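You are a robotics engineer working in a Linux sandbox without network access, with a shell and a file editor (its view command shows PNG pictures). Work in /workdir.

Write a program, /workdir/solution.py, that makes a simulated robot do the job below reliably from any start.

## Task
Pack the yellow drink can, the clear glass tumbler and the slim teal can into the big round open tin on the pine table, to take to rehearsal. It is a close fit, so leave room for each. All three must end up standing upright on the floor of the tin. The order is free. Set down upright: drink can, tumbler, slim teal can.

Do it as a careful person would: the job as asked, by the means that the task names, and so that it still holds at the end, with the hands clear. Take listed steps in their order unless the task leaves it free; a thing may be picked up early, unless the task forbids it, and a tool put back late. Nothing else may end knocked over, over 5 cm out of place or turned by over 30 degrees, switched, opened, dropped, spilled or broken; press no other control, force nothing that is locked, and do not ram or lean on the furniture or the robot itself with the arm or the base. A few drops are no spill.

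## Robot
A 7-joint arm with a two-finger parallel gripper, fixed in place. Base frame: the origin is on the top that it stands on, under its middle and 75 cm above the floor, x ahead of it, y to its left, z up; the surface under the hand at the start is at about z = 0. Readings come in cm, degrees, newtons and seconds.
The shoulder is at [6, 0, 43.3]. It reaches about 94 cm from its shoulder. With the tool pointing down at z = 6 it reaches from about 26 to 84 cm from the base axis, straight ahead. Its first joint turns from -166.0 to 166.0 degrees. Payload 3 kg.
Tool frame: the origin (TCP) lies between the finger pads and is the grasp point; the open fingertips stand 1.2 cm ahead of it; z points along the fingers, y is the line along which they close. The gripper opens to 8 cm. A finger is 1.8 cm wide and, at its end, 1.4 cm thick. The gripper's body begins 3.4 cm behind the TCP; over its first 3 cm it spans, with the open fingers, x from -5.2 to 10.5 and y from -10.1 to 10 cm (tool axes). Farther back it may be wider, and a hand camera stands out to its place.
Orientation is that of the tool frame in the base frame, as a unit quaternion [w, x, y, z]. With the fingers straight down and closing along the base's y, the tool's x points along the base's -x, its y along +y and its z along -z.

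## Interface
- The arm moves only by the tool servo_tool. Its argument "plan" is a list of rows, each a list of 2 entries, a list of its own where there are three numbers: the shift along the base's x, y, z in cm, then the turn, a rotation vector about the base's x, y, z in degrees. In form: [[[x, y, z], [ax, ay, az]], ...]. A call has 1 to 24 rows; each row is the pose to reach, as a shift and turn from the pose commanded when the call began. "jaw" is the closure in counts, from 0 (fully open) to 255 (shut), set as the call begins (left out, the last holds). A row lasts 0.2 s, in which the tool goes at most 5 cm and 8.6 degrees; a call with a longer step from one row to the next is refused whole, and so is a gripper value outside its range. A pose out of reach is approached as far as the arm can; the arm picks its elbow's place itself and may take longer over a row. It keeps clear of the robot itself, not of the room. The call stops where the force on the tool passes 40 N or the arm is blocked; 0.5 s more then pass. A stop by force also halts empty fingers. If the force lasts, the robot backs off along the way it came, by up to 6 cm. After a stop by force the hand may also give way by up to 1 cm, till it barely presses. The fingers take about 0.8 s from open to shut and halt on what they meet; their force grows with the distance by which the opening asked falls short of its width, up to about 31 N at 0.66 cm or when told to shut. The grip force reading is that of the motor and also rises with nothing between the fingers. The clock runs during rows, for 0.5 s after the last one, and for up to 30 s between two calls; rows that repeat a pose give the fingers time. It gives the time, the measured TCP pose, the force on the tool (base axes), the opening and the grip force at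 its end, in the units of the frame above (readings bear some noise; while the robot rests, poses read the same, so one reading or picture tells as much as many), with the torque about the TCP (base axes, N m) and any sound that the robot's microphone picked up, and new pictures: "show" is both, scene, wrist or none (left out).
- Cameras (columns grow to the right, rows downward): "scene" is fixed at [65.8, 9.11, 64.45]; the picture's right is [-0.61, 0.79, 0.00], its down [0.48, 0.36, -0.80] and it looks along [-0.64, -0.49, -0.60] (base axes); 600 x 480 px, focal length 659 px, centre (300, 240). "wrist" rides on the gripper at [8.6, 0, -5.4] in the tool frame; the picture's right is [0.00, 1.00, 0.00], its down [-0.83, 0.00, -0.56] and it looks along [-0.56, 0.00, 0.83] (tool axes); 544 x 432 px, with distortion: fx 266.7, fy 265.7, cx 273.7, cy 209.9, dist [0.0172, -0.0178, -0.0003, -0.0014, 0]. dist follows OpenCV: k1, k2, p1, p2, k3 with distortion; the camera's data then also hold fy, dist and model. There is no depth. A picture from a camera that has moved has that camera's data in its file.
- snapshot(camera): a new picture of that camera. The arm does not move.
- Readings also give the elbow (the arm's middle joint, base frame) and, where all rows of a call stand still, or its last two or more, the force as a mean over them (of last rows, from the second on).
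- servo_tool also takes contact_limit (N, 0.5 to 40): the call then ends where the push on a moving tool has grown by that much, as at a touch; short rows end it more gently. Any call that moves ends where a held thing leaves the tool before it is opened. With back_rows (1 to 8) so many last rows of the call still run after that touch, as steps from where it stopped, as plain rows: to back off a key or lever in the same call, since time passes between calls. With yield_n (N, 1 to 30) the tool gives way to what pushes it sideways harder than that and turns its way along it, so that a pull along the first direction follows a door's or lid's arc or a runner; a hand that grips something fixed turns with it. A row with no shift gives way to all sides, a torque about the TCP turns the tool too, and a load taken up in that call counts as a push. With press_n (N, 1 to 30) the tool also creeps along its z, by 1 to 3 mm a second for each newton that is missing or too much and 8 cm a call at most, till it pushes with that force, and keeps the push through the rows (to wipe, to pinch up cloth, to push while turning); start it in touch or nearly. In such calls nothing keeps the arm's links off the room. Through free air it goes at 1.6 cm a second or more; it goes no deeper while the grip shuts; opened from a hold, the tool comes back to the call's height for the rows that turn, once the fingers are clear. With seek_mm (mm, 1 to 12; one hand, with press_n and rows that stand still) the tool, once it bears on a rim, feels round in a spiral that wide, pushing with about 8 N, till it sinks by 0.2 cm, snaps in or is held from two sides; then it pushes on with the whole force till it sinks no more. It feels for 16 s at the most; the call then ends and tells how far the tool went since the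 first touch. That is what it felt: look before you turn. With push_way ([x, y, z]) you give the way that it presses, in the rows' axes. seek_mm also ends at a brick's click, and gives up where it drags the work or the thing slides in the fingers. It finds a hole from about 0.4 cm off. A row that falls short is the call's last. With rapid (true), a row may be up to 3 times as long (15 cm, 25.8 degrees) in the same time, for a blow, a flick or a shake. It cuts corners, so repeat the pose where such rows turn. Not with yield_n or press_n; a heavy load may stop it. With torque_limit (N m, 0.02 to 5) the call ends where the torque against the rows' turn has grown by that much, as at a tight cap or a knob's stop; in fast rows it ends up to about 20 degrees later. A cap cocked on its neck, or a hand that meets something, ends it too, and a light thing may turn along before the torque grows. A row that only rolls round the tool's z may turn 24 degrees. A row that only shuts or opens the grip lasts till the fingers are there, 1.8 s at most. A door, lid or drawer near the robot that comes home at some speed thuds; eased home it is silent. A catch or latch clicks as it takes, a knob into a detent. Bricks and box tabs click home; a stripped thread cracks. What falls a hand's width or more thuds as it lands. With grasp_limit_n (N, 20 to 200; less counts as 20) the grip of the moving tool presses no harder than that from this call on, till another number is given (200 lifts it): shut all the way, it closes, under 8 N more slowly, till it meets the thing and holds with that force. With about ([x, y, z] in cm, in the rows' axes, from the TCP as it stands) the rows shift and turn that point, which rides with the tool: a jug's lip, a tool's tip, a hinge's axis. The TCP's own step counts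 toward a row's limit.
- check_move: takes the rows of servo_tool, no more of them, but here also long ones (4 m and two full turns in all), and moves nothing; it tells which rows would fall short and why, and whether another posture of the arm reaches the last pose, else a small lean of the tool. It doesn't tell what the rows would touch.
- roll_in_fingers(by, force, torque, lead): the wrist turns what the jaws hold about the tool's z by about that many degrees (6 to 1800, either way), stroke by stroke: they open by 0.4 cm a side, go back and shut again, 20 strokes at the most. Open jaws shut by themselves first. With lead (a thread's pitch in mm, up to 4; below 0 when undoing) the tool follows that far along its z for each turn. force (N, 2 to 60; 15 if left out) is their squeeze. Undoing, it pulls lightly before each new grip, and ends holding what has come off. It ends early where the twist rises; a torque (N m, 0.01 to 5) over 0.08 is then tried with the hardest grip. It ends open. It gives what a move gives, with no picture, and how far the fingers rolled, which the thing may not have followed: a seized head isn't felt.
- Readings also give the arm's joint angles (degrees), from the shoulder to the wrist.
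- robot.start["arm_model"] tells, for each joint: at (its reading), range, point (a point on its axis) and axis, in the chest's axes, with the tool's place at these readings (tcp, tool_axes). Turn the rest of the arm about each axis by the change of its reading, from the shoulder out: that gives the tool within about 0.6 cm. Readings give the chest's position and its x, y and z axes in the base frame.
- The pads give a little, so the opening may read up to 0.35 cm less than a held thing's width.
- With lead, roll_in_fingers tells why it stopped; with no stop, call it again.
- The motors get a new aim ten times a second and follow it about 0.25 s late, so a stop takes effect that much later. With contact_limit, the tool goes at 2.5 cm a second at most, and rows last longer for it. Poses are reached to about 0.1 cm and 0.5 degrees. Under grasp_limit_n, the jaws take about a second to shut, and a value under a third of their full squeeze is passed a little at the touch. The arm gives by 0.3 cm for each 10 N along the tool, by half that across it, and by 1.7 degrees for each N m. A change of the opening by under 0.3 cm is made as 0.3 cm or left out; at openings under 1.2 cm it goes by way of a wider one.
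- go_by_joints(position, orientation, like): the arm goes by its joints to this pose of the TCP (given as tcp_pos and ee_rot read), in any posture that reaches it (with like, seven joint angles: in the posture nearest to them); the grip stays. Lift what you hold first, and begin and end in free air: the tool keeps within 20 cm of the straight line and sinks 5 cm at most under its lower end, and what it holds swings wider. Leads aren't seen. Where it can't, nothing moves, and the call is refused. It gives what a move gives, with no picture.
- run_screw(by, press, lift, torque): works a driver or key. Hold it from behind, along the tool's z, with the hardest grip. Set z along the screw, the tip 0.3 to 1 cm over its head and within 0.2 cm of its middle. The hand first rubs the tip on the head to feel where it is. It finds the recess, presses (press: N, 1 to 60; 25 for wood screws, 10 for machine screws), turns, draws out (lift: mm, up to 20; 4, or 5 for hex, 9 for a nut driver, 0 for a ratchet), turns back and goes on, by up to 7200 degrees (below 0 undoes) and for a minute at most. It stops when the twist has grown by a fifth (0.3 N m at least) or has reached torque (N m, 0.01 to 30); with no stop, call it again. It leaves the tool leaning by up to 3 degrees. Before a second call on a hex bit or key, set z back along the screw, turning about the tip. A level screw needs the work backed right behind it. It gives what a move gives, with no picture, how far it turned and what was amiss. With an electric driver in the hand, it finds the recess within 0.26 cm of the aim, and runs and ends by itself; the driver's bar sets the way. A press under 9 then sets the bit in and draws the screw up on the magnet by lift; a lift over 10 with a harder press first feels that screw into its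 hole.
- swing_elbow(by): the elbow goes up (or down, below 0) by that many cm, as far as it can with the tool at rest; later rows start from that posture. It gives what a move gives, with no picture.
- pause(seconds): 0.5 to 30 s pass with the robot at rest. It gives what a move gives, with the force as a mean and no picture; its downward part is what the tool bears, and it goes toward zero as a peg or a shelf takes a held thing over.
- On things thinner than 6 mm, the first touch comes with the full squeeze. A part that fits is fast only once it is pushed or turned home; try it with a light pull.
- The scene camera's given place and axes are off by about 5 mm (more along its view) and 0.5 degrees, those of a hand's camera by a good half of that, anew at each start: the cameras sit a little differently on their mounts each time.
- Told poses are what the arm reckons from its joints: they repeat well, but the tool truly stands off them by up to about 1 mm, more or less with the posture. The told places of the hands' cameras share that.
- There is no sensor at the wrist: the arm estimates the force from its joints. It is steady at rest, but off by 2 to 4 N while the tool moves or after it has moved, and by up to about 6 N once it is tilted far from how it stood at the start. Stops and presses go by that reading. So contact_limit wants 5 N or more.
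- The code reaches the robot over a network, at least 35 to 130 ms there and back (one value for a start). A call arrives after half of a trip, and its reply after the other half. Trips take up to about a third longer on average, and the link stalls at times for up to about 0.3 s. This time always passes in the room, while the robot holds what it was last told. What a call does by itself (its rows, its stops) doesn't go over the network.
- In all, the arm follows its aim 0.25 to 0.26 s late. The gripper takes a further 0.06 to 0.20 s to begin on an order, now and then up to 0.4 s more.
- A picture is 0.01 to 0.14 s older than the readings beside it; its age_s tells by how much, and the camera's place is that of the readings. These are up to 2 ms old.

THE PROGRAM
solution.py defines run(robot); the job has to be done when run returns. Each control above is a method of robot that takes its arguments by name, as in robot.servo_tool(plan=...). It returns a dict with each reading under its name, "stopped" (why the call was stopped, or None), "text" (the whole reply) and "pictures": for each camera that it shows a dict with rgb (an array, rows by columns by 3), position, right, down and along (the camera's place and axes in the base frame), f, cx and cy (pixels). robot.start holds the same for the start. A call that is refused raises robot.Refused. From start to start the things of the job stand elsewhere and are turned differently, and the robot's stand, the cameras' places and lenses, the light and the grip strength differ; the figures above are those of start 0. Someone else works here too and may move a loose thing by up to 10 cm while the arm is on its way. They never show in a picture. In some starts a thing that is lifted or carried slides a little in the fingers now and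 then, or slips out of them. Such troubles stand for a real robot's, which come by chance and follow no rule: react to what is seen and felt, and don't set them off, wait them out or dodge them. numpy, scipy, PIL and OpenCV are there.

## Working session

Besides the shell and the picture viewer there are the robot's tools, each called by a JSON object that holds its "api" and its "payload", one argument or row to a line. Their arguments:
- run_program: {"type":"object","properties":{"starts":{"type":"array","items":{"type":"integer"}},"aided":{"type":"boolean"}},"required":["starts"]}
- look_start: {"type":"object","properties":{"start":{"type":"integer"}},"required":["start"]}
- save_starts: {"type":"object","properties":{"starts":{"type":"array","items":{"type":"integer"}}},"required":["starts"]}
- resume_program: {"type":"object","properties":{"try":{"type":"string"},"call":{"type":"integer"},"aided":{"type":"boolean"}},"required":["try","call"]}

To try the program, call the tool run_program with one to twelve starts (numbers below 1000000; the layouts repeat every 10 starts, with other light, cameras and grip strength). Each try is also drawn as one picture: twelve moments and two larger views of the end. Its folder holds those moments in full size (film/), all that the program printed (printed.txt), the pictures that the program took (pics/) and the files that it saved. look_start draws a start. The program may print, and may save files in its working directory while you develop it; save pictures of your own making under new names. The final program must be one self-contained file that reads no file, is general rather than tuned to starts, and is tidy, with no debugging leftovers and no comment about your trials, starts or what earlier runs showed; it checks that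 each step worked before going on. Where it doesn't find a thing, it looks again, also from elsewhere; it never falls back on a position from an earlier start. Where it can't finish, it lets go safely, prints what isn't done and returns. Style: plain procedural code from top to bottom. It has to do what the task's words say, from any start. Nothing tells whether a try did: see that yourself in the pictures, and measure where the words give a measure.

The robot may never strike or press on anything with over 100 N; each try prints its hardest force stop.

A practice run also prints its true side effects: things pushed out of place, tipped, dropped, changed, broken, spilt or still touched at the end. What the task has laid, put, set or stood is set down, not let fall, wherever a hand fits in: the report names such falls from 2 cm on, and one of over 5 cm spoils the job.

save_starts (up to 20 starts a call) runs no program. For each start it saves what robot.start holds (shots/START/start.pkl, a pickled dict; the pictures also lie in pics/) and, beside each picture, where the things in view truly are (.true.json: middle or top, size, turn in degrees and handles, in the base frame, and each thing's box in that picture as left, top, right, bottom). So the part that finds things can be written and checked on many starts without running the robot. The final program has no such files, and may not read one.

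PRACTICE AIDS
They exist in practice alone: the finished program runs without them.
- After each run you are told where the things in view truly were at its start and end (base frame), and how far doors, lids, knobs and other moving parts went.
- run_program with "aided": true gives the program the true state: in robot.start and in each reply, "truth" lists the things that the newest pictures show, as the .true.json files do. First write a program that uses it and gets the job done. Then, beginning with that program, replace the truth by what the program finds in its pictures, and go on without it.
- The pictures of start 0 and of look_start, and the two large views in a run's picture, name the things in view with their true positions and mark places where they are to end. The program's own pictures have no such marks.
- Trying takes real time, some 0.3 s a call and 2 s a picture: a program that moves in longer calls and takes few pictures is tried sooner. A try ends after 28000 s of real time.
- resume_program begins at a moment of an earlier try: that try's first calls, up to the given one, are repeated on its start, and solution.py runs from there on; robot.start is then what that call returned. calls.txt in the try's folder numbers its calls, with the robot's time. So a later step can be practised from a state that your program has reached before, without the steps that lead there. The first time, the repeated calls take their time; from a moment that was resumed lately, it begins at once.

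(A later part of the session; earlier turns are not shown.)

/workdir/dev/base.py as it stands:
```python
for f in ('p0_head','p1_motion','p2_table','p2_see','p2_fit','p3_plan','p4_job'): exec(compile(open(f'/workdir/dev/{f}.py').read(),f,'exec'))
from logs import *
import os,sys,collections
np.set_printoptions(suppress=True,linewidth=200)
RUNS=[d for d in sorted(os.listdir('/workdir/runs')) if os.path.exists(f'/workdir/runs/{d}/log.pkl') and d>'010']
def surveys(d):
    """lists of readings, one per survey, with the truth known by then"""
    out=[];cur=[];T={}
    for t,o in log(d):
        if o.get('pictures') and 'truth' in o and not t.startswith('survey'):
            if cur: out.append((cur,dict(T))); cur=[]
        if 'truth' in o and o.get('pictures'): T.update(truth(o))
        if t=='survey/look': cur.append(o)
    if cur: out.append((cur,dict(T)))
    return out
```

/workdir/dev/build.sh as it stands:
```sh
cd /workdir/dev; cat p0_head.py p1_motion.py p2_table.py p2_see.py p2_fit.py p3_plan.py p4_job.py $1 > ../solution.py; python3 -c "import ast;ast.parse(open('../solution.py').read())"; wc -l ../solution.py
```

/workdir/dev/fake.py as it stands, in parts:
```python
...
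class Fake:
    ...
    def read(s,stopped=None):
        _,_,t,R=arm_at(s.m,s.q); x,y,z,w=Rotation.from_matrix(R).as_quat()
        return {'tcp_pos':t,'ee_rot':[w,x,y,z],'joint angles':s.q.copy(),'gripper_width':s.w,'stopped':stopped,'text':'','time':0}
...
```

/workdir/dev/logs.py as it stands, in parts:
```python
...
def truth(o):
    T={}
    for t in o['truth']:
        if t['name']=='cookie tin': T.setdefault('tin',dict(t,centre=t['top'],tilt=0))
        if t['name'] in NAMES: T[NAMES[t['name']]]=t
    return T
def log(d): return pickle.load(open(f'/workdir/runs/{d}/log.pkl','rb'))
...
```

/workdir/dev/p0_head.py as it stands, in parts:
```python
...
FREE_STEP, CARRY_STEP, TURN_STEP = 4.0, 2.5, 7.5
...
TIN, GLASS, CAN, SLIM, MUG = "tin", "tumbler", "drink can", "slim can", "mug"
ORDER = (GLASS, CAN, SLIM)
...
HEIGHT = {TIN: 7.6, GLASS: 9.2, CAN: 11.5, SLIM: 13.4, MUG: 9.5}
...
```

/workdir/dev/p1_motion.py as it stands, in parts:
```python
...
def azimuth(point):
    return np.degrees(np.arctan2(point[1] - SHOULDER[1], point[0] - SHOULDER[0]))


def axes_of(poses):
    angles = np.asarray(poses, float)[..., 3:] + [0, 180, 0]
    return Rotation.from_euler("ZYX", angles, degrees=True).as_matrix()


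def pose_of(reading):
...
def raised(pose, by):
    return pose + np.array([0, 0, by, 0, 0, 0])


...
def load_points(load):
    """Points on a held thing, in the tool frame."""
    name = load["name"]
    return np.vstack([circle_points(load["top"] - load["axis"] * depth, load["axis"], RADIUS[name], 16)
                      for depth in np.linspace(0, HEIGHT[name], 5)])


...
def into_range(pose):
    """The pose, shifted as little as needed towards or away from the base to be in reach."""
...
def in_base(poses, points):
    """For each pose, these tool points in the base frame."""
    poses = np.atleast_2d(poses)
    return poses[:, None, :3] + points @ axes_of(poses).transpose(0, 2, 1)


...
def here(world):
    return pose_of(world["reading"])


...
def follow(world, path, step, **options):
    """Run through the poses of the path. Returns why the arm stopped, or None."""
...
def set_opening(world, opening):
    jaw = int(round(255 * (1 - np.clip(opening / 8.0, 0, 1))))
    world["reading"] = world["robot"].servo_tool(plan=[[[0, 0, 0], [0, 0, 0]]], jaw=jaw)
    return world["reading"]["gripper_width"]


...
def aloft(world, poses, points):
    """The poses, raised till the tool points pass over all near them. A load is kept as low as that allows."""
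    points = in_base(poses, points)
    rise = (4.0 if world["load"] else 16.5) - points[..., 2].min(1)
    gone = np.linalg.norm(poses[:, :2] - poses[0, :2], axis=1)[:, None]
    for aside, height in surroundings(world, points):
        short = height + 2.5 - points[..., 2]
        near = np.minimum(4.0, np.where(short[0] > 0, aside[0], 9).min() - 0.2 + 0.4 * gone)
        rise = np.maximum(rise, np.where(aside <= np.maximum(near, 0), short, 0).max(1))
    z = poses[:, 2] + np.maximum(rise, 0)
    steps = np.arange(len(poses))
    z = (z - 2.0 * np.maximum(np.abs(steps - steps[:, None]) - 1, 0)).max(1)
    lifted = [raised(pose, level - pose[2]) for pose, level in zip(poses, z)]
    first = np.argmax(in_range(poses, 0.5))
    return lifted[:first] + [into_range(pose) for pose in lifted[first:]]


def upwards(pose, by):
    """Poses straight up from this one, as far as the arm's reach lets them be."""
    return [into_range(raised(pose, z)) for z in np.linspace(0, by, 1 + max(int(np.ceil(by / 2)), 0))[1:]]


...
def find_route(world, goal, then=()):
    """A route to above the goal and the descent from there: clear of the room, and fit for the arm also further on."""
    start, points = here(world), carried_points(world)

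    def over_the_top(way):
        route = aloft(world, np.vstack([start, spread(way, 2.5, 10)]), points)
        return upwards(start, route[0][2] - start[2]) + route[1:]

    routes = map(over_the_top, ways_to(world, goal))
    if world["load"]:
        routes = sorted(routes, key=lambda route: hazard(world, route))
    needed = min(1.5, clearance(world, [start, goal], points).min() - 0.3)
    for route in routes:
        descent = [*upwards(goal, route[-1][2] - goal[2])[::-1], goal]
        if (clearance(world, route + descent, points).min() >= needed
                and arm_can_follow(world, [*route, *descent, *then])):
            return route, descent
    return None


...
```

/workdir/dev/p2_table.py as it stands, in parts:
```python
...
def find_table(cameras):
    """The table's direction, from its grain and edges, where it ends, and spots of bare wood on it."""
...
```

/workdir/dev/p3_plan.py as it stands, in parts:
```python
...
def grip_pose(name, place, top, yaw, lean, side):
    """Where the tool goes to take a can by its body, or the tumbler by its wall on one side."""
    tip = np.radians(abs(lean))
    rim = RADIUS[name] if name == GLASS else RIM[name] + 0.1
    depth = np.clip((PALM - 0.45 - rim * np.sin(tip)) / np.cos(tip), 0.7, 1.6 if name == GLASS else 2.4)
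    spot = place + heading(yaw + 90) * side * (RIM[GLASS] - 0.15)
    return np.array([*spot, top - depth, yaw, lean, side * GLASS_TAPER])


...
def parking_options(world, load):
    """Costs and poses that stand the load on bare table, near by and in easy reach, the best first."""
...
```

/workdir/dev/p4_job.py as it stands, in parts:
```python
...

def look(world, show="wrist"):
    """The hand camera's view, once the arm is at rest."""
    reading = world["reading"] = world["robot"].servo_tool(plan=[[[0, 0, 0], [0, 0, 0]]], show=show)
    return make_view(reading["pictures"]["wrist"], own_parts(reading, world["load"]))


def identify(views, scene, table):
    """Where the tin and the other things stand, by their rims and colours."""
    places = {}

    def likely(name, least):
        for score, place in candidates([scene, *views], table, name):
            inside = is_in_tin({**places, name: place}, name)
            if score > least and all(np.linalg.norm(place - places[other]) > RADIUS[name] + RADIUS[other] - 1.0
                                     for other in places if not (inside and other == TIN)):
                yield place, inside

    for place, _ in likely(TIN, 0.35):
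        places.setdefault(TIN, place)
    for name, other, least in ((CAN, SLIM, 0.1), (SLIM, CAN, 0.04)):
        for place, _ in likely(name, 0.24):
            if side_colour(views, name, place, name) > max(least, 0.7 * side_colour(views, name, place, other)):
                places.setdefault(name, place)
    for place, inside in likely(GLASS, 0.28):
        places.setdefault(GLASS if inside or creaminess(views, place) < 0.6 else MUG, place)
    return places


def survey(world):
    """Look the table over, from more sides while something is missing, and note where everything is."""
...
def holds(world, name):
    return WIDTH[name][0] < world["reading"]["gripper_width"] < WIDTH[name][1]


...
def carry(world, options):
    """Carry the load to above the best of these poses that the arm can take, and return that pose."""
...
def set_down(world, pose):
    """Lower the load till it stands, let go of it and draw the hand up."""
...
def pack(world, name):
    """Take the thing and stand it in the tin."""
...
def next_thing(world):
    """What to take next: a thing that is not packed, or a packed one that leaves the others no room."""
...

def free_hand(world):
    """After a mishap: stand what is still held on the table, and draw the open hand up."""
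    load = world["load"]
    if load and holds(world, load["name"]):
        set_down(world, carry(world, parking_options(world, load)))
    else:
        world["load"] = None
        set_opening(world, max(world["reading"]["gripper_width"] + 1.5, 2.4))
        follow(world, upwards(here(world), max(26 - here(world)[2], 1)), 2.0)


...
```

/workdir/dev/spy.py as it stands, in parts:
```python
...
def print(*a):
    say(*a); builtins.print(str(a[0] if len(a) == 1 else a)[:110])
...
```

```bash
cd /workdir/runs; ls; ls 012_start45; cat 012_start45/notes.txt; cat 012_start45/printed.txt; cat 012_start45/calls.txt | cut -c1-160 | sed -n 1,200p
```

```text
002_start6
002_start9
003_start0
004_start3
007_start6
007_start9
008_start0
008_start1
008_start11
008_start13
008_start2
008_start20
008_start25
008_start3
008_start4
008_start5
008_start7
008_start8
009_start7
010_start11
010_start13
010_start7
010_start9
011_start30
011_start31
011_start32
011_start33
011_start34
011_start35
011_start36
011_start37
011_start38
011_start39
011_start40
011_start58
012_start33
012_start36
012_start41
012_start42
012_start43
012_start44
012_start45
012_start46
012_start47
012_start48
012_start49
012_start50
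calls.txt
film
film.png
log.pkl
notes.txt
pics
printed.txt
solution.py
    4 go_by_joints survey/straighten_arm 5.8 [35.53, 15.87, 34.01] [0.7, 2.5, -0.4] 7.99   [32.7, -8.0, -0.2, 140.3, -7.5, 82.0, -9.5]
survey [] call 27 t 31.1 cpu 3.1 [32.6, 18.6, 37.0, 130.5, 36.1, -0.3] w 7.99 [37.0, -32.0, 15.0, 161.0, -32.0, 61.0, -63.0]
   places {'tin': [36.2, 7.8], 'drink can': [25.1, 35.5], 'slim can': [70.3, 56.1], 'mug': [85.4, 40.1], 'tumbler': [47.9, 54.8]} [] [ 0.09  0.09 -0.33 -0.04 -0.12 -0.2 ] {}
pick_up ['tumbler'] call 33 t 44.6 cpu 0.1 [44.4, 56.0, 7.6, 72.6, -0.4, 3.5] w 0.36 [45.0, 55.0, 12.0, 92.0, -22.0, 34.0, -2.0]
    40 servo_tool pack/carry 53.2 [36.16, 7.11, 17.74] [0.9, 1.9, 1.2] 0.0 stopped in row 14: the held thing left the tool; the commanded pose is now the measured on  
carry [] call 40 t 53.2 cpu 0.8 [36.2, 7.1, 17.7, -72.6, -0.4, 3.5] w 0.0 [34.0, -1.0, -21.0, 169.0, -4.0, 15.0, 89.0]
Trying again: the tumbler slipped out
free_hand [] call 42 t 56.4 cpu 0.0 [36.2, 7.1, 26.0, -72.6, -0.4, 3.5] w 2.39 [29.0, -22.0, -18.0, 169.0, -13.0, 35.0, 95.0]
    47 go_by_joints survey/straighten_arm 65.5 [35.52, 15.77, 34.05] [1.0, 2.1, -0.7] 7.98   [32.0, -8.1, 0.2, 140.4, -7.2, 82.0, -9.7]
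survey [] call 70 t 90.5 cpu 2.8 [32.7, 18.5, 37.0, 130.3, 35.9, -0.1] w 7.98 [36.0, -33.0, 15.0, 162.0, -32.0, 60.0, -63.0]
   places {'tin': [36.1, 7.8], 'drink can': [25.1, 35.5], 'slim can': [70.3, 56.1], 'mug': [85.4, 40.1], 'tumbler': [35.4, 6.6]} [] [ 0.04  0.07 -0.35 -0.09 -0.02 -0.06] {}
pick_up ['tumbler'] call 76 t 102.8 cpu 0.1 [39.0, 7.4, 8.0, 103.0, -0.1, -3.4] w 0.39 [15.0, 26.0, 1.0, 159.0, 12.0, -1.0, -100.0]
carry [] call 82 t 106.2 cpu 0.5 [36.2, 7.0, 17.7, 107.4, 0.2, -3.3] w 0.32 [23.0, -1.0, -10.0, 170.0, -2.0, 14.0, -93.0]
    86 servo_tool pack/set_down 114.5 [36.25, 7.04, 8.36] [0.5, 1.3, -1.6] 0.32 stopped in row 10: the force on the tool changed by as much as was asked; the commanded po  
    87 servo_tool pack/set_down 115.5 [36.27, 7.05, 8.36] [1.4, 0.9, -2.3] 0.32 stopped in row 2: the force on the tool changed by as much as was asked; the commanded pos  
set_down [] call 89 t 118.7 cpu 0.0 [36.2, 7.0, 22.3, 107.8, 0.1, -3.6] w 2.42 [27.0, -13.0, -17.0, 170.0, -10.0, 26.0, -88.0]
pick_up ['drink can'] call 94 t 124.6 cpu 0.1 [25.2, 35.5, 15.1, 81.5, -0.1, 0.2] w 7.99 [56.0, 14.0, 4.0, 154.0, -6.0, 11.0, -16.0]
Trying again: the drink can is no longer where it was
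free_hand [] call 96 t 127.6 cpu 0.0 [25.2, 35.5, 26.1, 81.5, -0.3, 0.2] w 7.99 [54.0, -6.0, 8.0, 156.0, 1.0, 30.0, -21.0]
survey [] call 122 t 156.6 cpu 2.8 [32.5, 18.7, 36.9, 130.2, 36.1, 0.2] w 7.99 [43.0, -32.0, 9.0, 161.0, -35.0, 62.0, -60.0]
   places {'tin': [36.1, 7.8], 'drink can': [24.4, 27.8], 'slim can': [70.2, 55.9], 'mug': [85.3, 40.0], 'tumbler': [32.7, 6.0]} ['tumbler'] [ 0.06  0.18 -0.28  0.04 -0.03  0.03] {}
pick_up ['drink can'] call 128 t 169.2 cpu 0.1 [24.4, 27.9, 9.1, 76.2, 9.9, 0.2] w 6.57 [50.0, 23.0, 2.0, 156.0, -27.0, 11.0, 3.0]
    134 servo_tool pack/carry 172.2 [30.99, 26.12, 13.09] [-0.3, 2.8, -0.9] 0.0 stopped in row 6: the held thing left the tool; the commanded pose is now the measured one  
carry [] call 134 t 172.2 cpu 0.6 [31.0, 26.1, 13.1, 56.0, 9.8, -0.0] w 0.0 [38.0, 16.0, 7.0, 155.0, -12.0, 20.0, -0.0]
Trying again: the drink can slipped out
free_hand [] call 136 t 175.7 cpu 0.0 [30.9, 26.1, 26.0, 56.0, 9.7, 0.0] w 2.39 [36.0, -9.0, 11.0, 156.0, 0.0, 42.0, -9.0]
survey [] call 162 t 204.2 cpu 2.8 [32.7, 18.6, 36.9, 130.4, 35.7, -0.2] w 7.99 [34.0, -33.0, 18.0, 162.0, -30.0, 60.0, -64.0]
   places {'tin': [36.1, 7.8], 'drink can': [25.2, 27.7], 'slim can': [70.5, 56.2], 'mug': [85.4, 40.1], 'tumbler': [32.7, 6.0]} ['tumbler'] [ 0.05  0.15 -0.36  0.03 -0.04 -0.05] {}
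pick_up ['slim can'] call 168 t 218.3 cpu 0.1 [70.4, 56.1, 11.3, 211.1, 28.2, 0.1] w 5.26 [27.0, 81.0, 28.0, 48.0, -51.0, 32.0, -146.0]
carry [] call 175 t 229.3 cpu 0.9 [40.2, 4.6, 23.4, 12.6, 28.1, 0.4] w 5.26 [14.0, 3.0, -5.0, 146.0, -2.0, 59.0, -2.0]
    179 servo_tool pack/set_down 238.7 [40.21, 4.62, 11.58] [2.0, 2.6, -0.8] 5.26 stopped in row 12: the force on the tool changed by as much as was asked; the commanded po  
    180 servo_tool pack/set_down 239.8 [40.2, 4.61, 11.6] [1.8, 2.6, -0.8] 5.26 stopped in row 3: the force on the tool changed by as much as was asked; the commanded pos  
set_down [] call 182 t 242.9 cpu 0.0 [40.2, 4.6, 25.6, 13.3, 27.9, -0.1] w 6.96 [13.0, -1.0, -5.0, 146.0, -2.0, 62.0, -3.0]
pick_up ['drink can'] call 189 t 253.9 cpu 0.1 [25.2, 27.8, 9.1, 75.4, 10.0, 0.1] w 6.54 [44.0, 23.0, 6.0, 155.0, -32.0, 13.0, 6.0]
carry [] call 191 t 257.7 cpu 0.1 [38.6, 11.5, 25.4, 54.5, 9.8, -0.0] w 6.54 [17.0, -11.0, 4.0, 160.0, -7.0, 39.0, -27.0]
    195 servo_tool pack/set_down 268.7 [38.69, 11.61, 9.45] [0.3, 2.0, -3.4] 6.54 stopped in row 11: the force on the tool changed by as much as was asked; the commanded po  
    196 servo_tool pack/set_down 269.9 [38.62, 11.6, 9.47] [-0.1, 1.7, -3.0] 6.54 stopped in row 3: the force on the tool changed by as much as was asked; the commanded pos  
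set_down [] call 198 t 273.3 cpu 0.0 [38.6, 11.6, 23.5, 54.4, 10.1, 0.3] w 7.99 [16.0, -7.0, 6.0, 160.0, -9.0, 36.0, -26.0]
survey [] call 225 t 302.0 cpu 3.0 [32.6, 18.7, 36.9, 130.5, 36.4, -0.2] w 7.99 [28.0, -34.0, 25.0, 162.0, -27.0, 58.0, -67.0]
   places {'tin': [36.1, 7.8], 'drink can': [38.6, 11.6], 'slim can': [40.0, 4.8], 'mug': [85.4, 40.1], 'tumbler': [32.7, 6.0]} ['tumbler', 'slim can', 'drink can'] [ 0.1   0.13 -0.45 -0.06 -0.08 -0.02] {}
Trying again: the tumbler slipped out
Trying again: the drink can is no longer where it was
Trying again: the drink can slipped out
1 0.8 s servo_tool
2 0.9 s check_move
3 4.0 s servo_tool
4 5.8 s go_by_joints
5 6.5 s servo_tool
6 6.6 s check_move
7 8.8 s servo_tool
8 9.6 s servo_tool
9 9.7 s check_move
10 12.2 s servo_tool
11 13.0 s servo_tool
12 13.1 s check_move
13 15.1 s servo_tool
14 15.9 s servo_tool
15 15.9 s check_move
16 18.5 s servo_tool
17 19.3 s servo_tool
18 19.4 s check_move
19 22.4 s servo_tool
20 23.1 s servo_tool
21 23.2 s check_move
22 26.9 s servo_tool
23 27.7 s servo_tool
24 27.8 s check_move
25 30.3 s servo_tool
26 31.1 s servo_tool
27 31.1 s snapshot
28 35.4 s servo_tool
29 35.6 s check_move
30 39.6 s servo_tool
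31 40.3 s servo_tool
32 43.4 s servo_tool
33 44.6 s servo_tool
34 45.4 s check_move
35 45.6 s check_move
36 45.8 s check_move
37 46.0 s check_move
38 46.3 s check_move
39 49.6 s servo_tool
40 53.2 s servo_tool
41 54.4 s servo_tool
42 56.4 s servo_tool
43 58.0 s servo_tool
44 58.0 s check_move
45 61.0 s servo_tool
46 63.8 s servo_tool
47 65.5 s go_by_joints
48 66.3 s servo_tool
49 66.4 s check_move
50 68.5 s servo_tool
51 69.3 s servo_tool
52 69.4 s check_move
53 72.0 s servo_tool
54 72.8 s servo_tool
55 72.8 s check_move
56 74.8 s servo_tool
57 75.6 s servo_tool
58 75.7 s check_move
59 78.2 s servo_tool
60 79.0 s servo_tool
61 79.1 s check_move
62 82.1 s servo_tool
63 82.9 s servo_tool
64 83.0 s check_move
65 86.5 s servo_tool
66 87.3 s servo_tool
67 87.4 s check_move
68 89.8 s servo_tool
69 90.5 s servo_tool
70 90.6 s snapshot
71 94.6 s servo_tool
72 94.7 s check_move
73 97.7 s servo_tool
74 98.5 s servo_tool
75 101.6 s servo_tool
76 102.8 s servo_tool
77 103.5 s check_move
78 103.7 s check_move
79 103.8 s check_move
80 104.0 s check_move
81 104.2 s check_move
82 106.2 s servo_tool
83 106.9 s servo_tool
84 108.3 s servo_tool
85 111.9 s servo_tool
86 114.5 s servo_tool
87 115.5 s servo_tool
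88 116.5 s servo_tool
89 118.7 s servo_tool
90 119.4 s servo_tool
91 120.9 s servo_tool
92 121.0 s check_move
93 123.8 s servo_tool
94 124.6 s servo_tool
95 125.4 s servo_tool
96 127.6 s servo_tool
97 128.3 s servo_tool
98 128.4 s check_move
99 131.4 s servo_tool
100 132.2 s servo_tool
101 132.2 s check_move
102 134.4 s servo_tool
103 135.2 s servo_tool
104 135.3 s check_move
105 138.0 s servo_tool
106 138.7 s servo_tool
107 138.8 s check_move
108 140.9 s servo_tool
109 141.7 s servo_tool
110 141.8 s check_move
111 144.3 s servo_tool
112 145.1 s servo_tool
113 145.2 s check_move
114 148.2 s servo_tool
115 148.9 s servo_tool
116 149.0 s check_move
117 152.6 s servo_tool
118 153.4 s servo_tool
119 153.5 s check_move
120 155.9 s servo_tool
121 156.6 s servo_tool
122 156.7 s snapshot
123 160.2 s servo_tool
124 160.3 s check_move
125 163.6 s servo_tool
126 164.4 s servo_tool
127 167.5 s servo_tool
128 169.2 s servo_tool
129 169.4 s check_move
130 169.6 s check_move
131 169.8 s check_move
132 170.0 s check_move
133 170.2 s check_move
134 172.2 s servo_tool
135 173.3 s servo_tool
136 175.7 s servo_tool
137 177.1 s servo_tool
138 177.2 s check_move
139 179.1 s servo_tool
140 179.9 s servo_tool
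141 180.0 s check_move
142 182.2 s servo_tool
143 182.9 s servo_tool
144 183.0 s check_move
145 185.6 s servo_tool
146 186.4 s servo_tool
147 186.4 s check_move
148 188.5 s servo_tool
149 189.3 s servo_tool
150 189.4 s check_move
151 192.0 s servo_tool
152 192.7 s servo_tool
153 192.8 s check_move
154 195.8 s servo_tool
155 196.6 s servo_tool
156 196.7 s check_move
157 200.2 s servo_tool
158 201.0 s servo_tool
159 201.1 s check_move
160 203.5 s servo_tool
161 204.2 s servo_tool
162 204.3 s snapshot
163 207.7 s servo_tool
164 207.8 s check_move
165 211.8 s servo_tool
166 212.6 s servo_tool
167 215.8 s servo_tool
168 218.3 s servo_tool
169 218.7 s check_move
170 218.9 s check_move
171 219.1 s check_move
172 219.4 s check_move
173 219.6 s check_move
174 224.9 s servo_tool
175 229.3 s servo_tool
176 230.1 s servo_tool
177 231.3 s servo_tool
178 235.8 s servo_tool
179 238.7 s servo_tool
180 239.8 s servo_tool
181 240.8 s servo_tool
182 242.9 s servo_tool
183 243.7 s servo_tool
184 245.0 s servo_tool
185 245.1 s check_move
186 248.6 s servo_tool
187 249.4 s servo_tool
188 252.4 s servo_tool
189 253.9 s servo_tool
190 254.2 s check_move
191 257.7 s servo_tool
192 258.5 s servo_tool
193 259.8 s servo_tool
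194 265.9 s servo_tool
195 268.7 s servo_tool
196 269.9 s servo_tool
197 271.1 s servo_tool
198 273.3 s servo_tool
199 274.1 s servo_tool
200 274.9 s servo_tool
```

```bash
cd /workdir/dev; cat logs.py; python3 - <<'E'
exec(open('base.py').read())
for t,o in log('012_start45'):
    if 'truth' in o and o.get('pictures') and 28<o.get('call',0)<95:
        T={x['name']:x for x in o['truth']} if isinstance(o['truth'],list) else o['truth']
        g=[x for k,x in T.items() if 'tumbler' in k or 'glass' in k]
        print(o['call'],t,o.get('time'),o.get('tcp_pos'),g[:1])
E
```

```text
import pickle,glob,cv2,numpy as np
NAMES={'tin of toffees':'tin','tumbler':'tumbler','drink can':'drink can','slim can':'slim can','mug':'mug'}
def truth(o):
    T={}
    for t in o['truth']:
        if t['name']=='cookie tin': T.setdefault('tin',dict(t,centre=t['top'],tilt=0))
        if t['name'] in NAMES: T[NAMES[t['name']]]=t
    return T
def log(d): return pickle.load(open(f'/workdir/runs/{d}/log.pkl','rb'))
def sheet(ims,cols,path='/tmp/a.png',scale=1,gamma=.8):
    ims=[cv2.resize(i,None,fx=scale,fy=scale,interpolation=cv2.INTER_AREA) if scale!=1 else i for i in ims]
    h=max(i.shape[0] for i in ims); w=max(i.shape[1] for i in ims)
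    ims=[np.pad(i,((0,h-i.shape[0]),(0,w-i.shape[1]),(0,0))) for i in ims]
    while len(ims)%cols: ims.append(ims[0]*0)
    m=np.vstack([np.hstack(ims[k:k+cols]) for k in range(0,len(ims),cols)])
    cv2.imwrite(path,(255*(m[...,::-1]/255.)**gamma).astype('u1'))
31 pack/pick_up/look 40.3 [44.37, 55.93, 13.61] [{'name': 'tumbler', 'centre': [47.8, 54.8, 4.6], 'size': [8.0, 7.8, 9.2], 'yaw': -132.0, 'tilt': 0, 'foot_top_z': [0.0, 9.2]}]
48 survey/look 66.3 [35.52, 15.77, 34.06] [{'name': 'tumbler', 'centre': [35.4, 6.5, 5.0], 'size': [8.0, 7.8, 9.2], 'yaw': 82.0, 'tilt': 0, 'foot_top_z': [0.4, 9.6]}]
51 survey/look 69.3 [37.0, 5.84, 36.91] [{'name': 'tumbler', 'centre': [35.4, 6.5, 5.0], 'size': [8.0, 7.8, 9.2], 'yaw': 82.0, 'tilt': 0, 'foot_top_z': [0.4, 9.6]}]
54 survey/look 72.8 [43.91, 27.07, 35.03] [{'name': 'tumbler', 'centre': [35.4, 6.5, 5.0], 'size': [8.0, 7.8, 9.2], 'yaw': 82.0, 'tilt': 0, 'foot_top_z': [0.4, 9.6]}]
57 survey/look 75.6 [49.65, 44.08, 37.02] [{'name': 'tumbler', 'centre': [35.4, 6.5, 5.0], 'size': [8.0, 7.8, 9.2], 'yaw': 82.0, 'tilt': 0, 'foot_top_z': [0.4, 9.6]}]
60 survey/look 79.0 [58.09, 35.61, 37.03] [{'name': 'tumbler', 'centre': [35.4, 6.5, 5.0], 'size': [8.0, 7.8, 9.2], 'yaw': 82.0, 'tilt': 0, 'foot_top_z': [0.4, 9.6]}]
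63 survey/look 82.9 [58.11, 35.63, 36.93] [{'name': 'tumbler', 'centre': [35.4, 6.5, 5.0], 'size': [8.0, 7.8, 9.2], 'yaw': 82.0, 'tilt': 0, 'foot_top_z': [0.4, 9.6]}]
66 survey/look 87.3 [51.03, 37.02, 37.03] [{'name': 'tumbler', 'centre': [35.4, 6.5, 5.0], 'size': [8.0, 7.8, 9.2], 'yaw': 82.0, 'tilt': 0, 'foot_top_z': [0.4, 9.6]}]
69 survey/look 90.5 [32.69, 18.53, 36.96] [{'name': 'tumbler', 'centre': [35.4, 6.5, 5.0], 'size': [8.0, 7.8, 9.2], 'yaw': 82.0, 'tilt': 0, 'foot_top_z': [0.4, 9.6]}]
70 survey None None [{'name': 'tumbler', 'centre': [35.4, 6.5, 5.0], 'size': [8.0, 7.8, 9.2], 'yaw': 82.0, 'tilt': 0, 'foot_top_z': [0.4, 9.6]}]
74 pack/pick_up/look 98.5 [38.99, 7.47, 14.07] [{'name': 'tumbler', 'centre': [35.4, 6.5, 5.0], 'size': [8.0, 7.8, 9.2], 'yaw': 82.0, 'tilt': 0, 'foot_top_z': [0.4, 9.6]}]
83 pack/look 106.9 [36.18, 6.99, 17.73] [{'name': 'tumbler', 'centre': [32.7, 5.9, 14.7], 'size': [8.0, 7.8, 9.2], 'yaw': 82.0, 'tilt': 1, 'foot_top_z': [10.0, 19.4]}]
90 pack/look 119.4 [36.17, 7.05, 22.32] [{'name': 'tumbler', 'centre': [32.7, 5.9, 5.0], 'size': [8.0, 7.8, 9.2], 'yaw': 82.0, 'tilt': 0, 'foot_top_z': [0.4, 9.6]}]
94 pack/pick_up/look 124.6 [25.18, 35.49, 15.12] [{'name': 'tumbler', 'centre': [32.7, 5.9, 5.0], 'size': [8.0, 7.8, 9.2], 'yaw': 82.0, 'tilt': 0, 'foot_top_z': [0.4, 9.6]}]
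```

View /workdir/runs/012_start45/film.png

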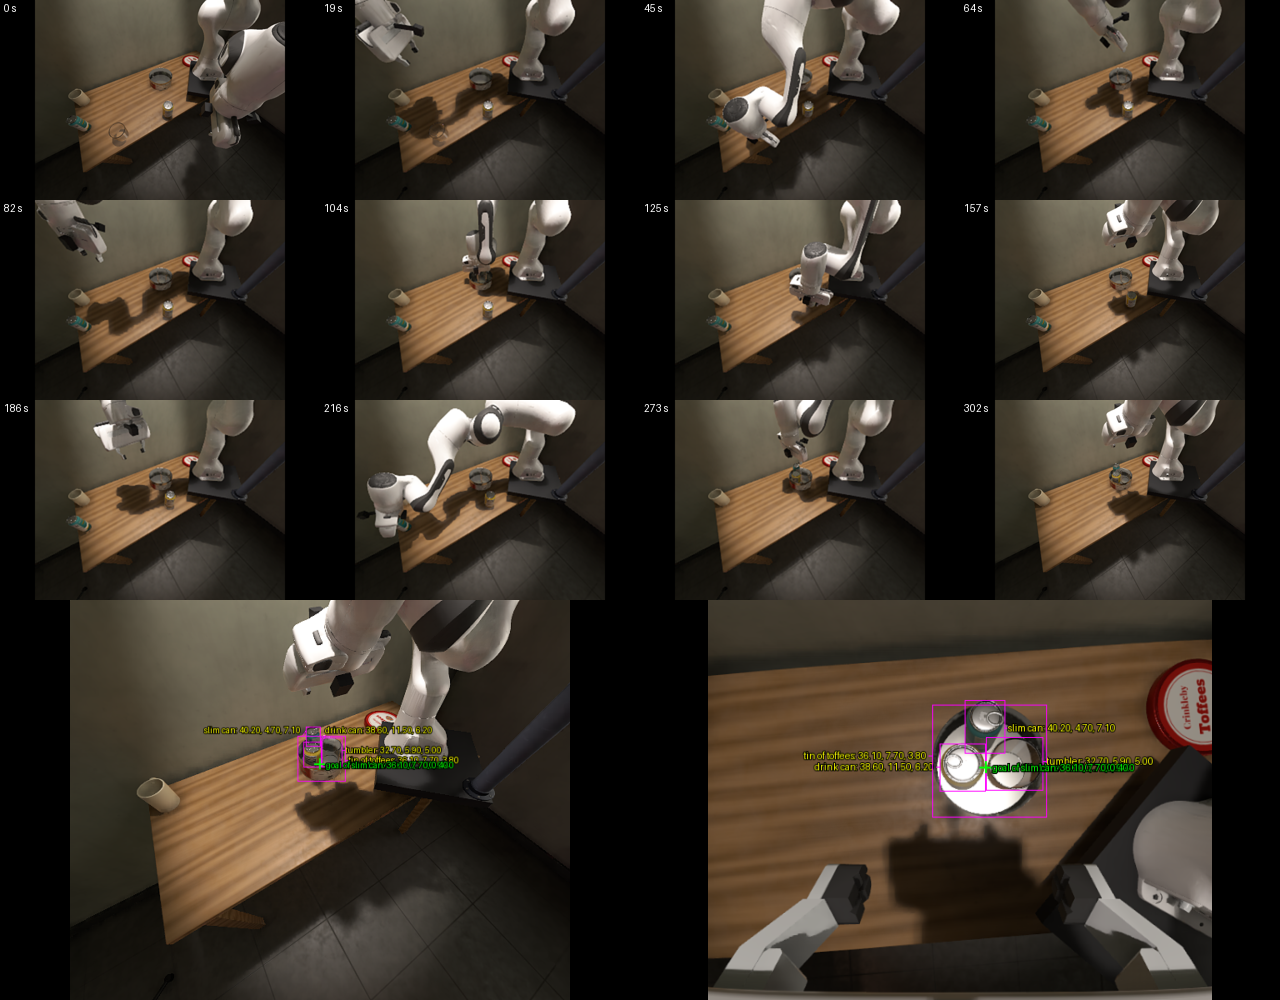

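```bash
cd /workdir; cat > solution.py <<'E'
def run(robot):
    robot.pause(seconds=1)
E
```

```text
(no output)
```

{"api": "resume_program", "payload": {
  "try": "012_start45",
  "call": 42
}}

```text
start 45: the program ran to its end; ended at 58 s after 1 calls; force stops 0; side effects: glass was dropped, not set down; tumbler was let fall 7 cm into its place; picture: runs/013_start45/film.png
truly, at the start (base frame, cm): drink can middle [25.1, 35.4, 5.8], turned -33.0 degrees; cookie tin top [36.1, 7.7, 0.4], turned 98.0 degrees; tumbler middle [47.8, 54.8, 4.6], turned -132.0 degrees; slim can middle [70.3, 56.1, 6.7], turned -45.0 degrees
truly, at the end (base frame, cm): drink can middle [25.1, 35.4, 5.8], turned -33.0 degrees; cookie tin top [36.1, 7.7, 0.4], turned 98.0 degrees; tumbler middle [35.4, 6.5, 5.0], turned 82.0 degrees; slim can middle [70.3, 56.1, 6.7], turned -45.0 degrees; tin of toffees middle [36.1, 7.7, 3.8], turned 98.0 degrees
```

```bash
cd /workdir/dev; sh build.sh spy.py; python3 - <<'E'
exec(open('base.py').read())
for d in RUNS:
    L=log(d)
    for i,(t,o) in enumerate(L):
        if t=='pack/look' and o.get('load') and 'truth' in o:
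            ld=o['load']; T=truth(o)
            if ld['name'] in T:
                x=T[ld['name']]; p=pose_of(o)
                top=in_base(p,ld['top'][None])[0,0]
                c=top-axes_of(p)@ld['axis']*HEIGHT[ld['name']]/2
                e=np.array(x['centre'])-c
                if np.abs(e).max()>0.25 or x['tilt']>1: print(d,ld['name'],e.round(2),x['tilt'],'lean',p[4].round(),'w',o['gripper_width'])
print(sum(1 for d in RUNS for t,o in log(d) if t=='pack/look' and o.get('load')))
E
```

```text
986 ../solution.py
010_start9 drink can [-0.03  0.09 -0.46] 0 lean 46.0 w 6.48
010_start9 slim can [-0.11  0.25  0.03] 0 lean -0.0 w 5.23
011_start32 tumbler [-0.05 -0.13 -0.7 ] 1 lean 0.0 w 0.35
011_start32 slim can [-0.12  0.27  0.05] 0 lean 28.0 w 5.24
011_start35 drink can [ 0.07 -0.27 -0.03] 0 lean 0.0 w 6.53
011_start39 drink can [ 0.03  0.18 -0.28] 1 lean 46.0 w 6.5
011_start40 tumbler [-0.06 -0.08 -0.  ] 2 lean -0.0 w 0.46
012_start41 tumbler [ 0.01 -0.01 -0.58] 1 lean 0.0 w 0.31
012_start42 tumbler [-0.11  0.06 -0.11] 2 lean 0.0 w 0.34
012_start46 tumbler [ 0.04  0.02 -0.88] 1 lean 0.0 w 0.4
82
```

```bash
cd /workdir/dev; python3 - <<'E'
exec(open('base.py').read())
n=0
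for d in RUNS:
    L=log(d)
    for i,(t,o) in enumerate(L):
        if 'left the tool' in (o.get('stopped') or ''):
            ld=o['load']; p=pose_of(o)
            pts=in_base(p,load_points(ld))[0]
            print(d,t,ld['name'],'foot %.1f'%pts[:,2].min(),'from tin middle %.1f'%np.linalg.norm(pts[:,:2].mean(0)-o['places']['tin']),'lean %.0f'%p[4])
    n+=sum(1 for t,o in L if t.endswith('pick_up/set_opening'))//2
print(len(RUNS),n)
E
```

```text
010_start7 pack/carry drink can foot 5.1 from tin middle 22.1 lean -0
011_start32 pack/carry drink can foot 6.5 from tin middle 21.7 lean -0
011_start33 pack/carry drink can foot 10.1 from tin middle 12.2 lean 46
012_start43 pack/carry slim can foot 6.9 from tin middle 20.5 lean -0
012_start43 pack/carry slim can foot 6.6 from tin middle 21.1 lean -0
012_start44 pack/carry drink can foot 4.0 from tin middle 23.0 lean 0
012_start45 pack/carry tumbler foot 10.1 from tin middle 4.0 lean -0
012_start45 pack/carry drink can foot 4.0 from tin middle 19.0 lean 10
012_start46 pack/carry drink can foot 11.3 from tin middle 15.8 lean -0
012_start50 pack/carry drink can foot 3.9 from tin middle 18.6 lean 41
28 94
```

```bash
cd /workdir; ls shots | wc -l; cd dev; python3 - <<'E'
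exec(open('base.py').read())
for d in RUNS[-12:]:
    L=log(d); s=L[0][1]
    print(d,s['tcp_pos'],s['joint angles'],here({'reading':s}).round())
names=collections.defaultdict(list)
for d in RUNS:
    for t,o in log(d):
        for x in o.get('truth',[]) or []:
            names[x['name']].append(x)
for k,v in names.items(): print(k,len(v),v[0])
E
```

```text
60
012_start33 [51.63, 21.59, 24.16] [25.6, 10.9, -0.3, 136.5, 0.1, 32.6, 25.2] [52. 22. 24.  0.  0. -0.]
012_start36 [41.45, 25.19, 25.49] [34.7, -0.5, 0.6, 149.8, 0.1, 30.7, 35.4] [41. 25. 25.  0.  0. -0.]
012_start41 [40.98, 2.23, 31.17] [1.7, -23.6, 2.1, 162.8, 1.3, 40.8, 2.7] [41.  2. 31.  0.  0. -0.]
012_start42 [49.25, 6.79, 24.9] [8.0, 0.8, 0.9, 149.4, -0.1, 29.8, 8.9] [49.  7. 25.  0. -0.  0.]
012_start43 [50.28, 24.48, 26.0] [28.5, 8.7, 0.4, 136.0, 0.0, 35.4, 28.7] [50. 24. 26.  0.  0. -0.]
012_start44 [25.23, 40.28, 26.43] [63.7, -0.2, 0.8, 147.4, 0.0, 32.9, 64.5] [25. 40. 26.  0.  0.  0.]
012_start45 [7.63, 46.54, 24.41] [88.6, 5.3, -0.6, 144.2, 0.1, 30.5, 87.9] [ 8. 47. 24.  0.  0. -0.]
012_start46 [45.61, 13.27, 33.13] [17.0, -13.8, 1.5, 150.2, 0.5, 43.6, 18.1] [46. 13. 33.  0.  0. -0.]
012_start47 [59.87, 30.5, 23.67] [29.6, 26.7, -0.2, 112.1, 0.1, 41.2, 29.4] [60. 30. 24.  0.  0. -0.]
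012_start48 [38.98, 33.13, 30.84] [44.3, -2.9, 0.9, 142.2, 0.1, 40.7, 45.1] [39. 33. 31.  0.  0. -0.]
012_start49 [15.12, 0.29, 49.65] [0.2, -60.5, -0.1, 155.0, 0.7, 124.9, 1.1] [15.  0. 50. -1. 39. -0.]
012_start50 [-9.25, -32.29, 30.85] [-115.5, -21.8, 0.2, 161.8, 0.1, 39.9, -115.4] [ -9. -32.  31.   0.   0.  -0.]
drink can 2504 {'name': 'drink can', 'centre': [53.7, 38.2, 5.8], 'size': [6.6, 6.6, 11.5], 'yaw': -130.0, 'tilt': 0, 'foot_top_z': [0.0, 11.5]}
cookie tin 2211 {'name': 'cookie tin', 'top': [43.1, 22.2, 0.4], 'size': [13.2, 13.2], 'yaw': 143.0}
tumbler 2521 {'name': 'tumbler', 'centre': [41.2, 49.3, 4.6], 'size': [8.0, 7.8, 9.2], 'yaw': 47.0, 'tilt': 0, 'foot_top_z': [0.0, 9.2]}
slim can 2509 {'name': 'slim can', 'centre': [76.2, 43.7, 6.7], 'size': [5.3, 5.3, 13.4], 'yaw': 47.0, 'tilt': 0, 'foot_top_z': [0.0, 13.4]}
lid 536 {'name': 'lid', 'centre': [19.8, -12.7, 0.9], 'size': [19.0, 19.0, 1.8], 'yaw': -45.0, 'tilt': 0, 'foot_top_z': [0.0, 1.8]}
tin of toffees 2372 {'name': 'tin of toffees', 'centre': [43.1, 22.2, 3.8], 'size': [18.2, 18.2, 7.6], 'yaw': 143.0, 'tilt': 0, 'foot_top_z': [0.0, 7.6]}
mug 708 {'name': 'mug', 'centre': [91.8, 51.1, 4.8], 'size': [11.6, 7.8, 9.5], 'yaw': -45.0, 'tilt': 0, 'foot_top_z': [0.0, 9.5], 'handles': [[95.6, 47.3, 5.6]]}
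```

```bash
cd /workdir/dev; python3 - <<'E'
import re
def sub(f,a,b):
    s=open(f).read(); assert s.count(a)==1,(f,a,s.count(a)); open(f,'w').write(s.replace(a,b))
sub('p1_motion.py','short = height + 2.5 - points[..., 2]','short = height + (1.7 if world["load"] else 2.5) - points[..., 2]')
sub('p1_motion.py','needed = min(1.5,','needed = min(1.3,')
sub('p3_plan.py','0.7, 1.6 if name == GLASS else 2.4)','0.7, 2.4)')
sub('p4_job.py','''def identify(''','''def locate_table(world):
    """Find the table in the first pictures, or else with the hand turned on the spot."""
    start, cameras = here(world), list(world["reading"]["pictures"].values())
    for turn in (0, 50, -50, None):
        table = find_table(cameras)
        if table or turn is None:
            return table
        follow(world, [into_range(np.array([*start[:2], 35, azimuth(start) + turn, 30, 0]))], FREE_STEP)
        cameras += [look(world), world["robot"].snapshot(camera="scene")["pictures"]["scene"]]


def identify(''')
sub('p4_job.py','def look(world, show="wrist"):','def look(world):')
sub('p4_job.py','show=show)','show="wrist")')
s=open('p4_job.py').read()
s=s[:s.index('def free_hand')]+'''def let_go(world):
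    """Lower what is still held till it rests, then open the fingers and draw the hand up."""
    if world["load"] and holds(world, world["load"]["name"]):
        foot = in_base(here(world), load_points(world["load"]))[..., 2].min()
        follow(world, [raised(here(world), -foot - 0.5)], 0.4, contact_limit=5)
    world["load"] = None
    set_opening(world, max(world["reading"]["gripper_width"] + 1.5, 2.4))
    follow(world, upwards(here(world), max(26 - here(world)[2], 1)), 2.0)


def free_hand(world):
    """After a mishap: stand what is still held on the table, and draw the open hand up."""
    load = world["load"]
    if load and holds(world, load["name"]):
        set_down(world, carry(world, parking_options(world, load)))
    else:
        let_go(world)


def run(robot):
    world = {"robot": robot, "reading": robot.start, "model": robot.start["arm_model"], "places": {},
             "packed": [], "load": None, "setbacks": dict.fromkeys(ORDER, 0)}
    world["table"] = locate_table(world)
    if not world["table"]:
        print("Not done: the table is not found, so nothing is packed.")
        return
    troubled = False
    for _ in range(12):
        name = None
        try:
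            if troubled:
                free_hand(world)
            troubled = False
            survey(world)
            if not next_thing(world):
                break
            for _ in ORDER:
                name = next_thing(world)
                if name:
                    pack(world, name)
        except (Trouble, robot.Refused) as trouble:
            print(f"Trying again: {trouble}")
            troubled = True
            if name:
                world["setbacks"][name] += 1
    if troubled:
        let_go(world)
    for name in ORDER:
        if name not in world["packed"]:
            print(f"Not done: the {name} does not stand in the tin.")
'''
open('p4_job.py','w').write(s)
E
sh build.sh spy.py; time python3 f4.py | tail -15
```

```text
1010 ../solution.py
5 (3, [], [], 'h8.7 tu y-86 l-0 h9.0 dr y-10 l-0 h7.8 sl y80 l28', '3.3s')
6 (3, [], [], 'h8.3 tu y24 l-0 h13.0 dr y95 l-0 h7.8 sl y20 l35', '2.7s')
7 (3, [], [], 'h8.2 tu y24 l-0 h9.9 dr y110 l-0 h6.2 sl y20 l-0', '2.7s')
8 (3, [], [], 'h7.5 tu y15 l-0 h8.6 dr y95 l-0 h6.0 sl y5 l-0', '3.4s')
9 (3, [], [], 'h7.3 tu y122 l-0 h12.3 dr y95 l46 h6.6 sl y20 l-0', '2.8s')
10 (3, [], [], 'h7.6 tu y-31 l-0 h9.8 dr y80 l41 h6.9 sl y-10 l-0', '3.2s')
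11 (3, [], [], 'h7.7 tu y15 l-0 h9.4 dr y-55 l-0 h7.8 sl y20 l28', '3.0s')
12 None
13 (3, [], [], 'h8.9 tu y-69 l-0 h9.6 dr y155 l46 h6.2 sl y110 l-0', '4.2s')
14 (3, [], [], 'h11.7 tu y17 l0 h9.3 dr y-10 l-0 h6.6 sl y65 l-0', '3.1s')
15 (3, [], [], 'h8.7 tu y-86 l-0 h9.1 dr y170 l-0 h9.1 sl y-40 l28', '5.8s')
16 (3, [], [], 'h7.8 tu y53 l-0 h11.1 dr y-25 l-0 h7.0 sl y80 l35', '3.3s')
17 (3, [], [], 'h8.2 tu y24 l-0 h9.9 dr y110 l-0 h6.2 sl y20 l-0', '2.7s')
18 (3, [], [], 'h7.6 tu y15 l-0 h8.6 dr y95 l-0 h6.0 sl y5 l-0', '3.3s')
19 (3, [], [], 'h7.3 tu y122 l-0 h12.3 dr y95 l46 h6.6 sl y20 l-0', '2.8s')
real	1m5.012s
user	1m4.773s
sys	0m0.472s
```

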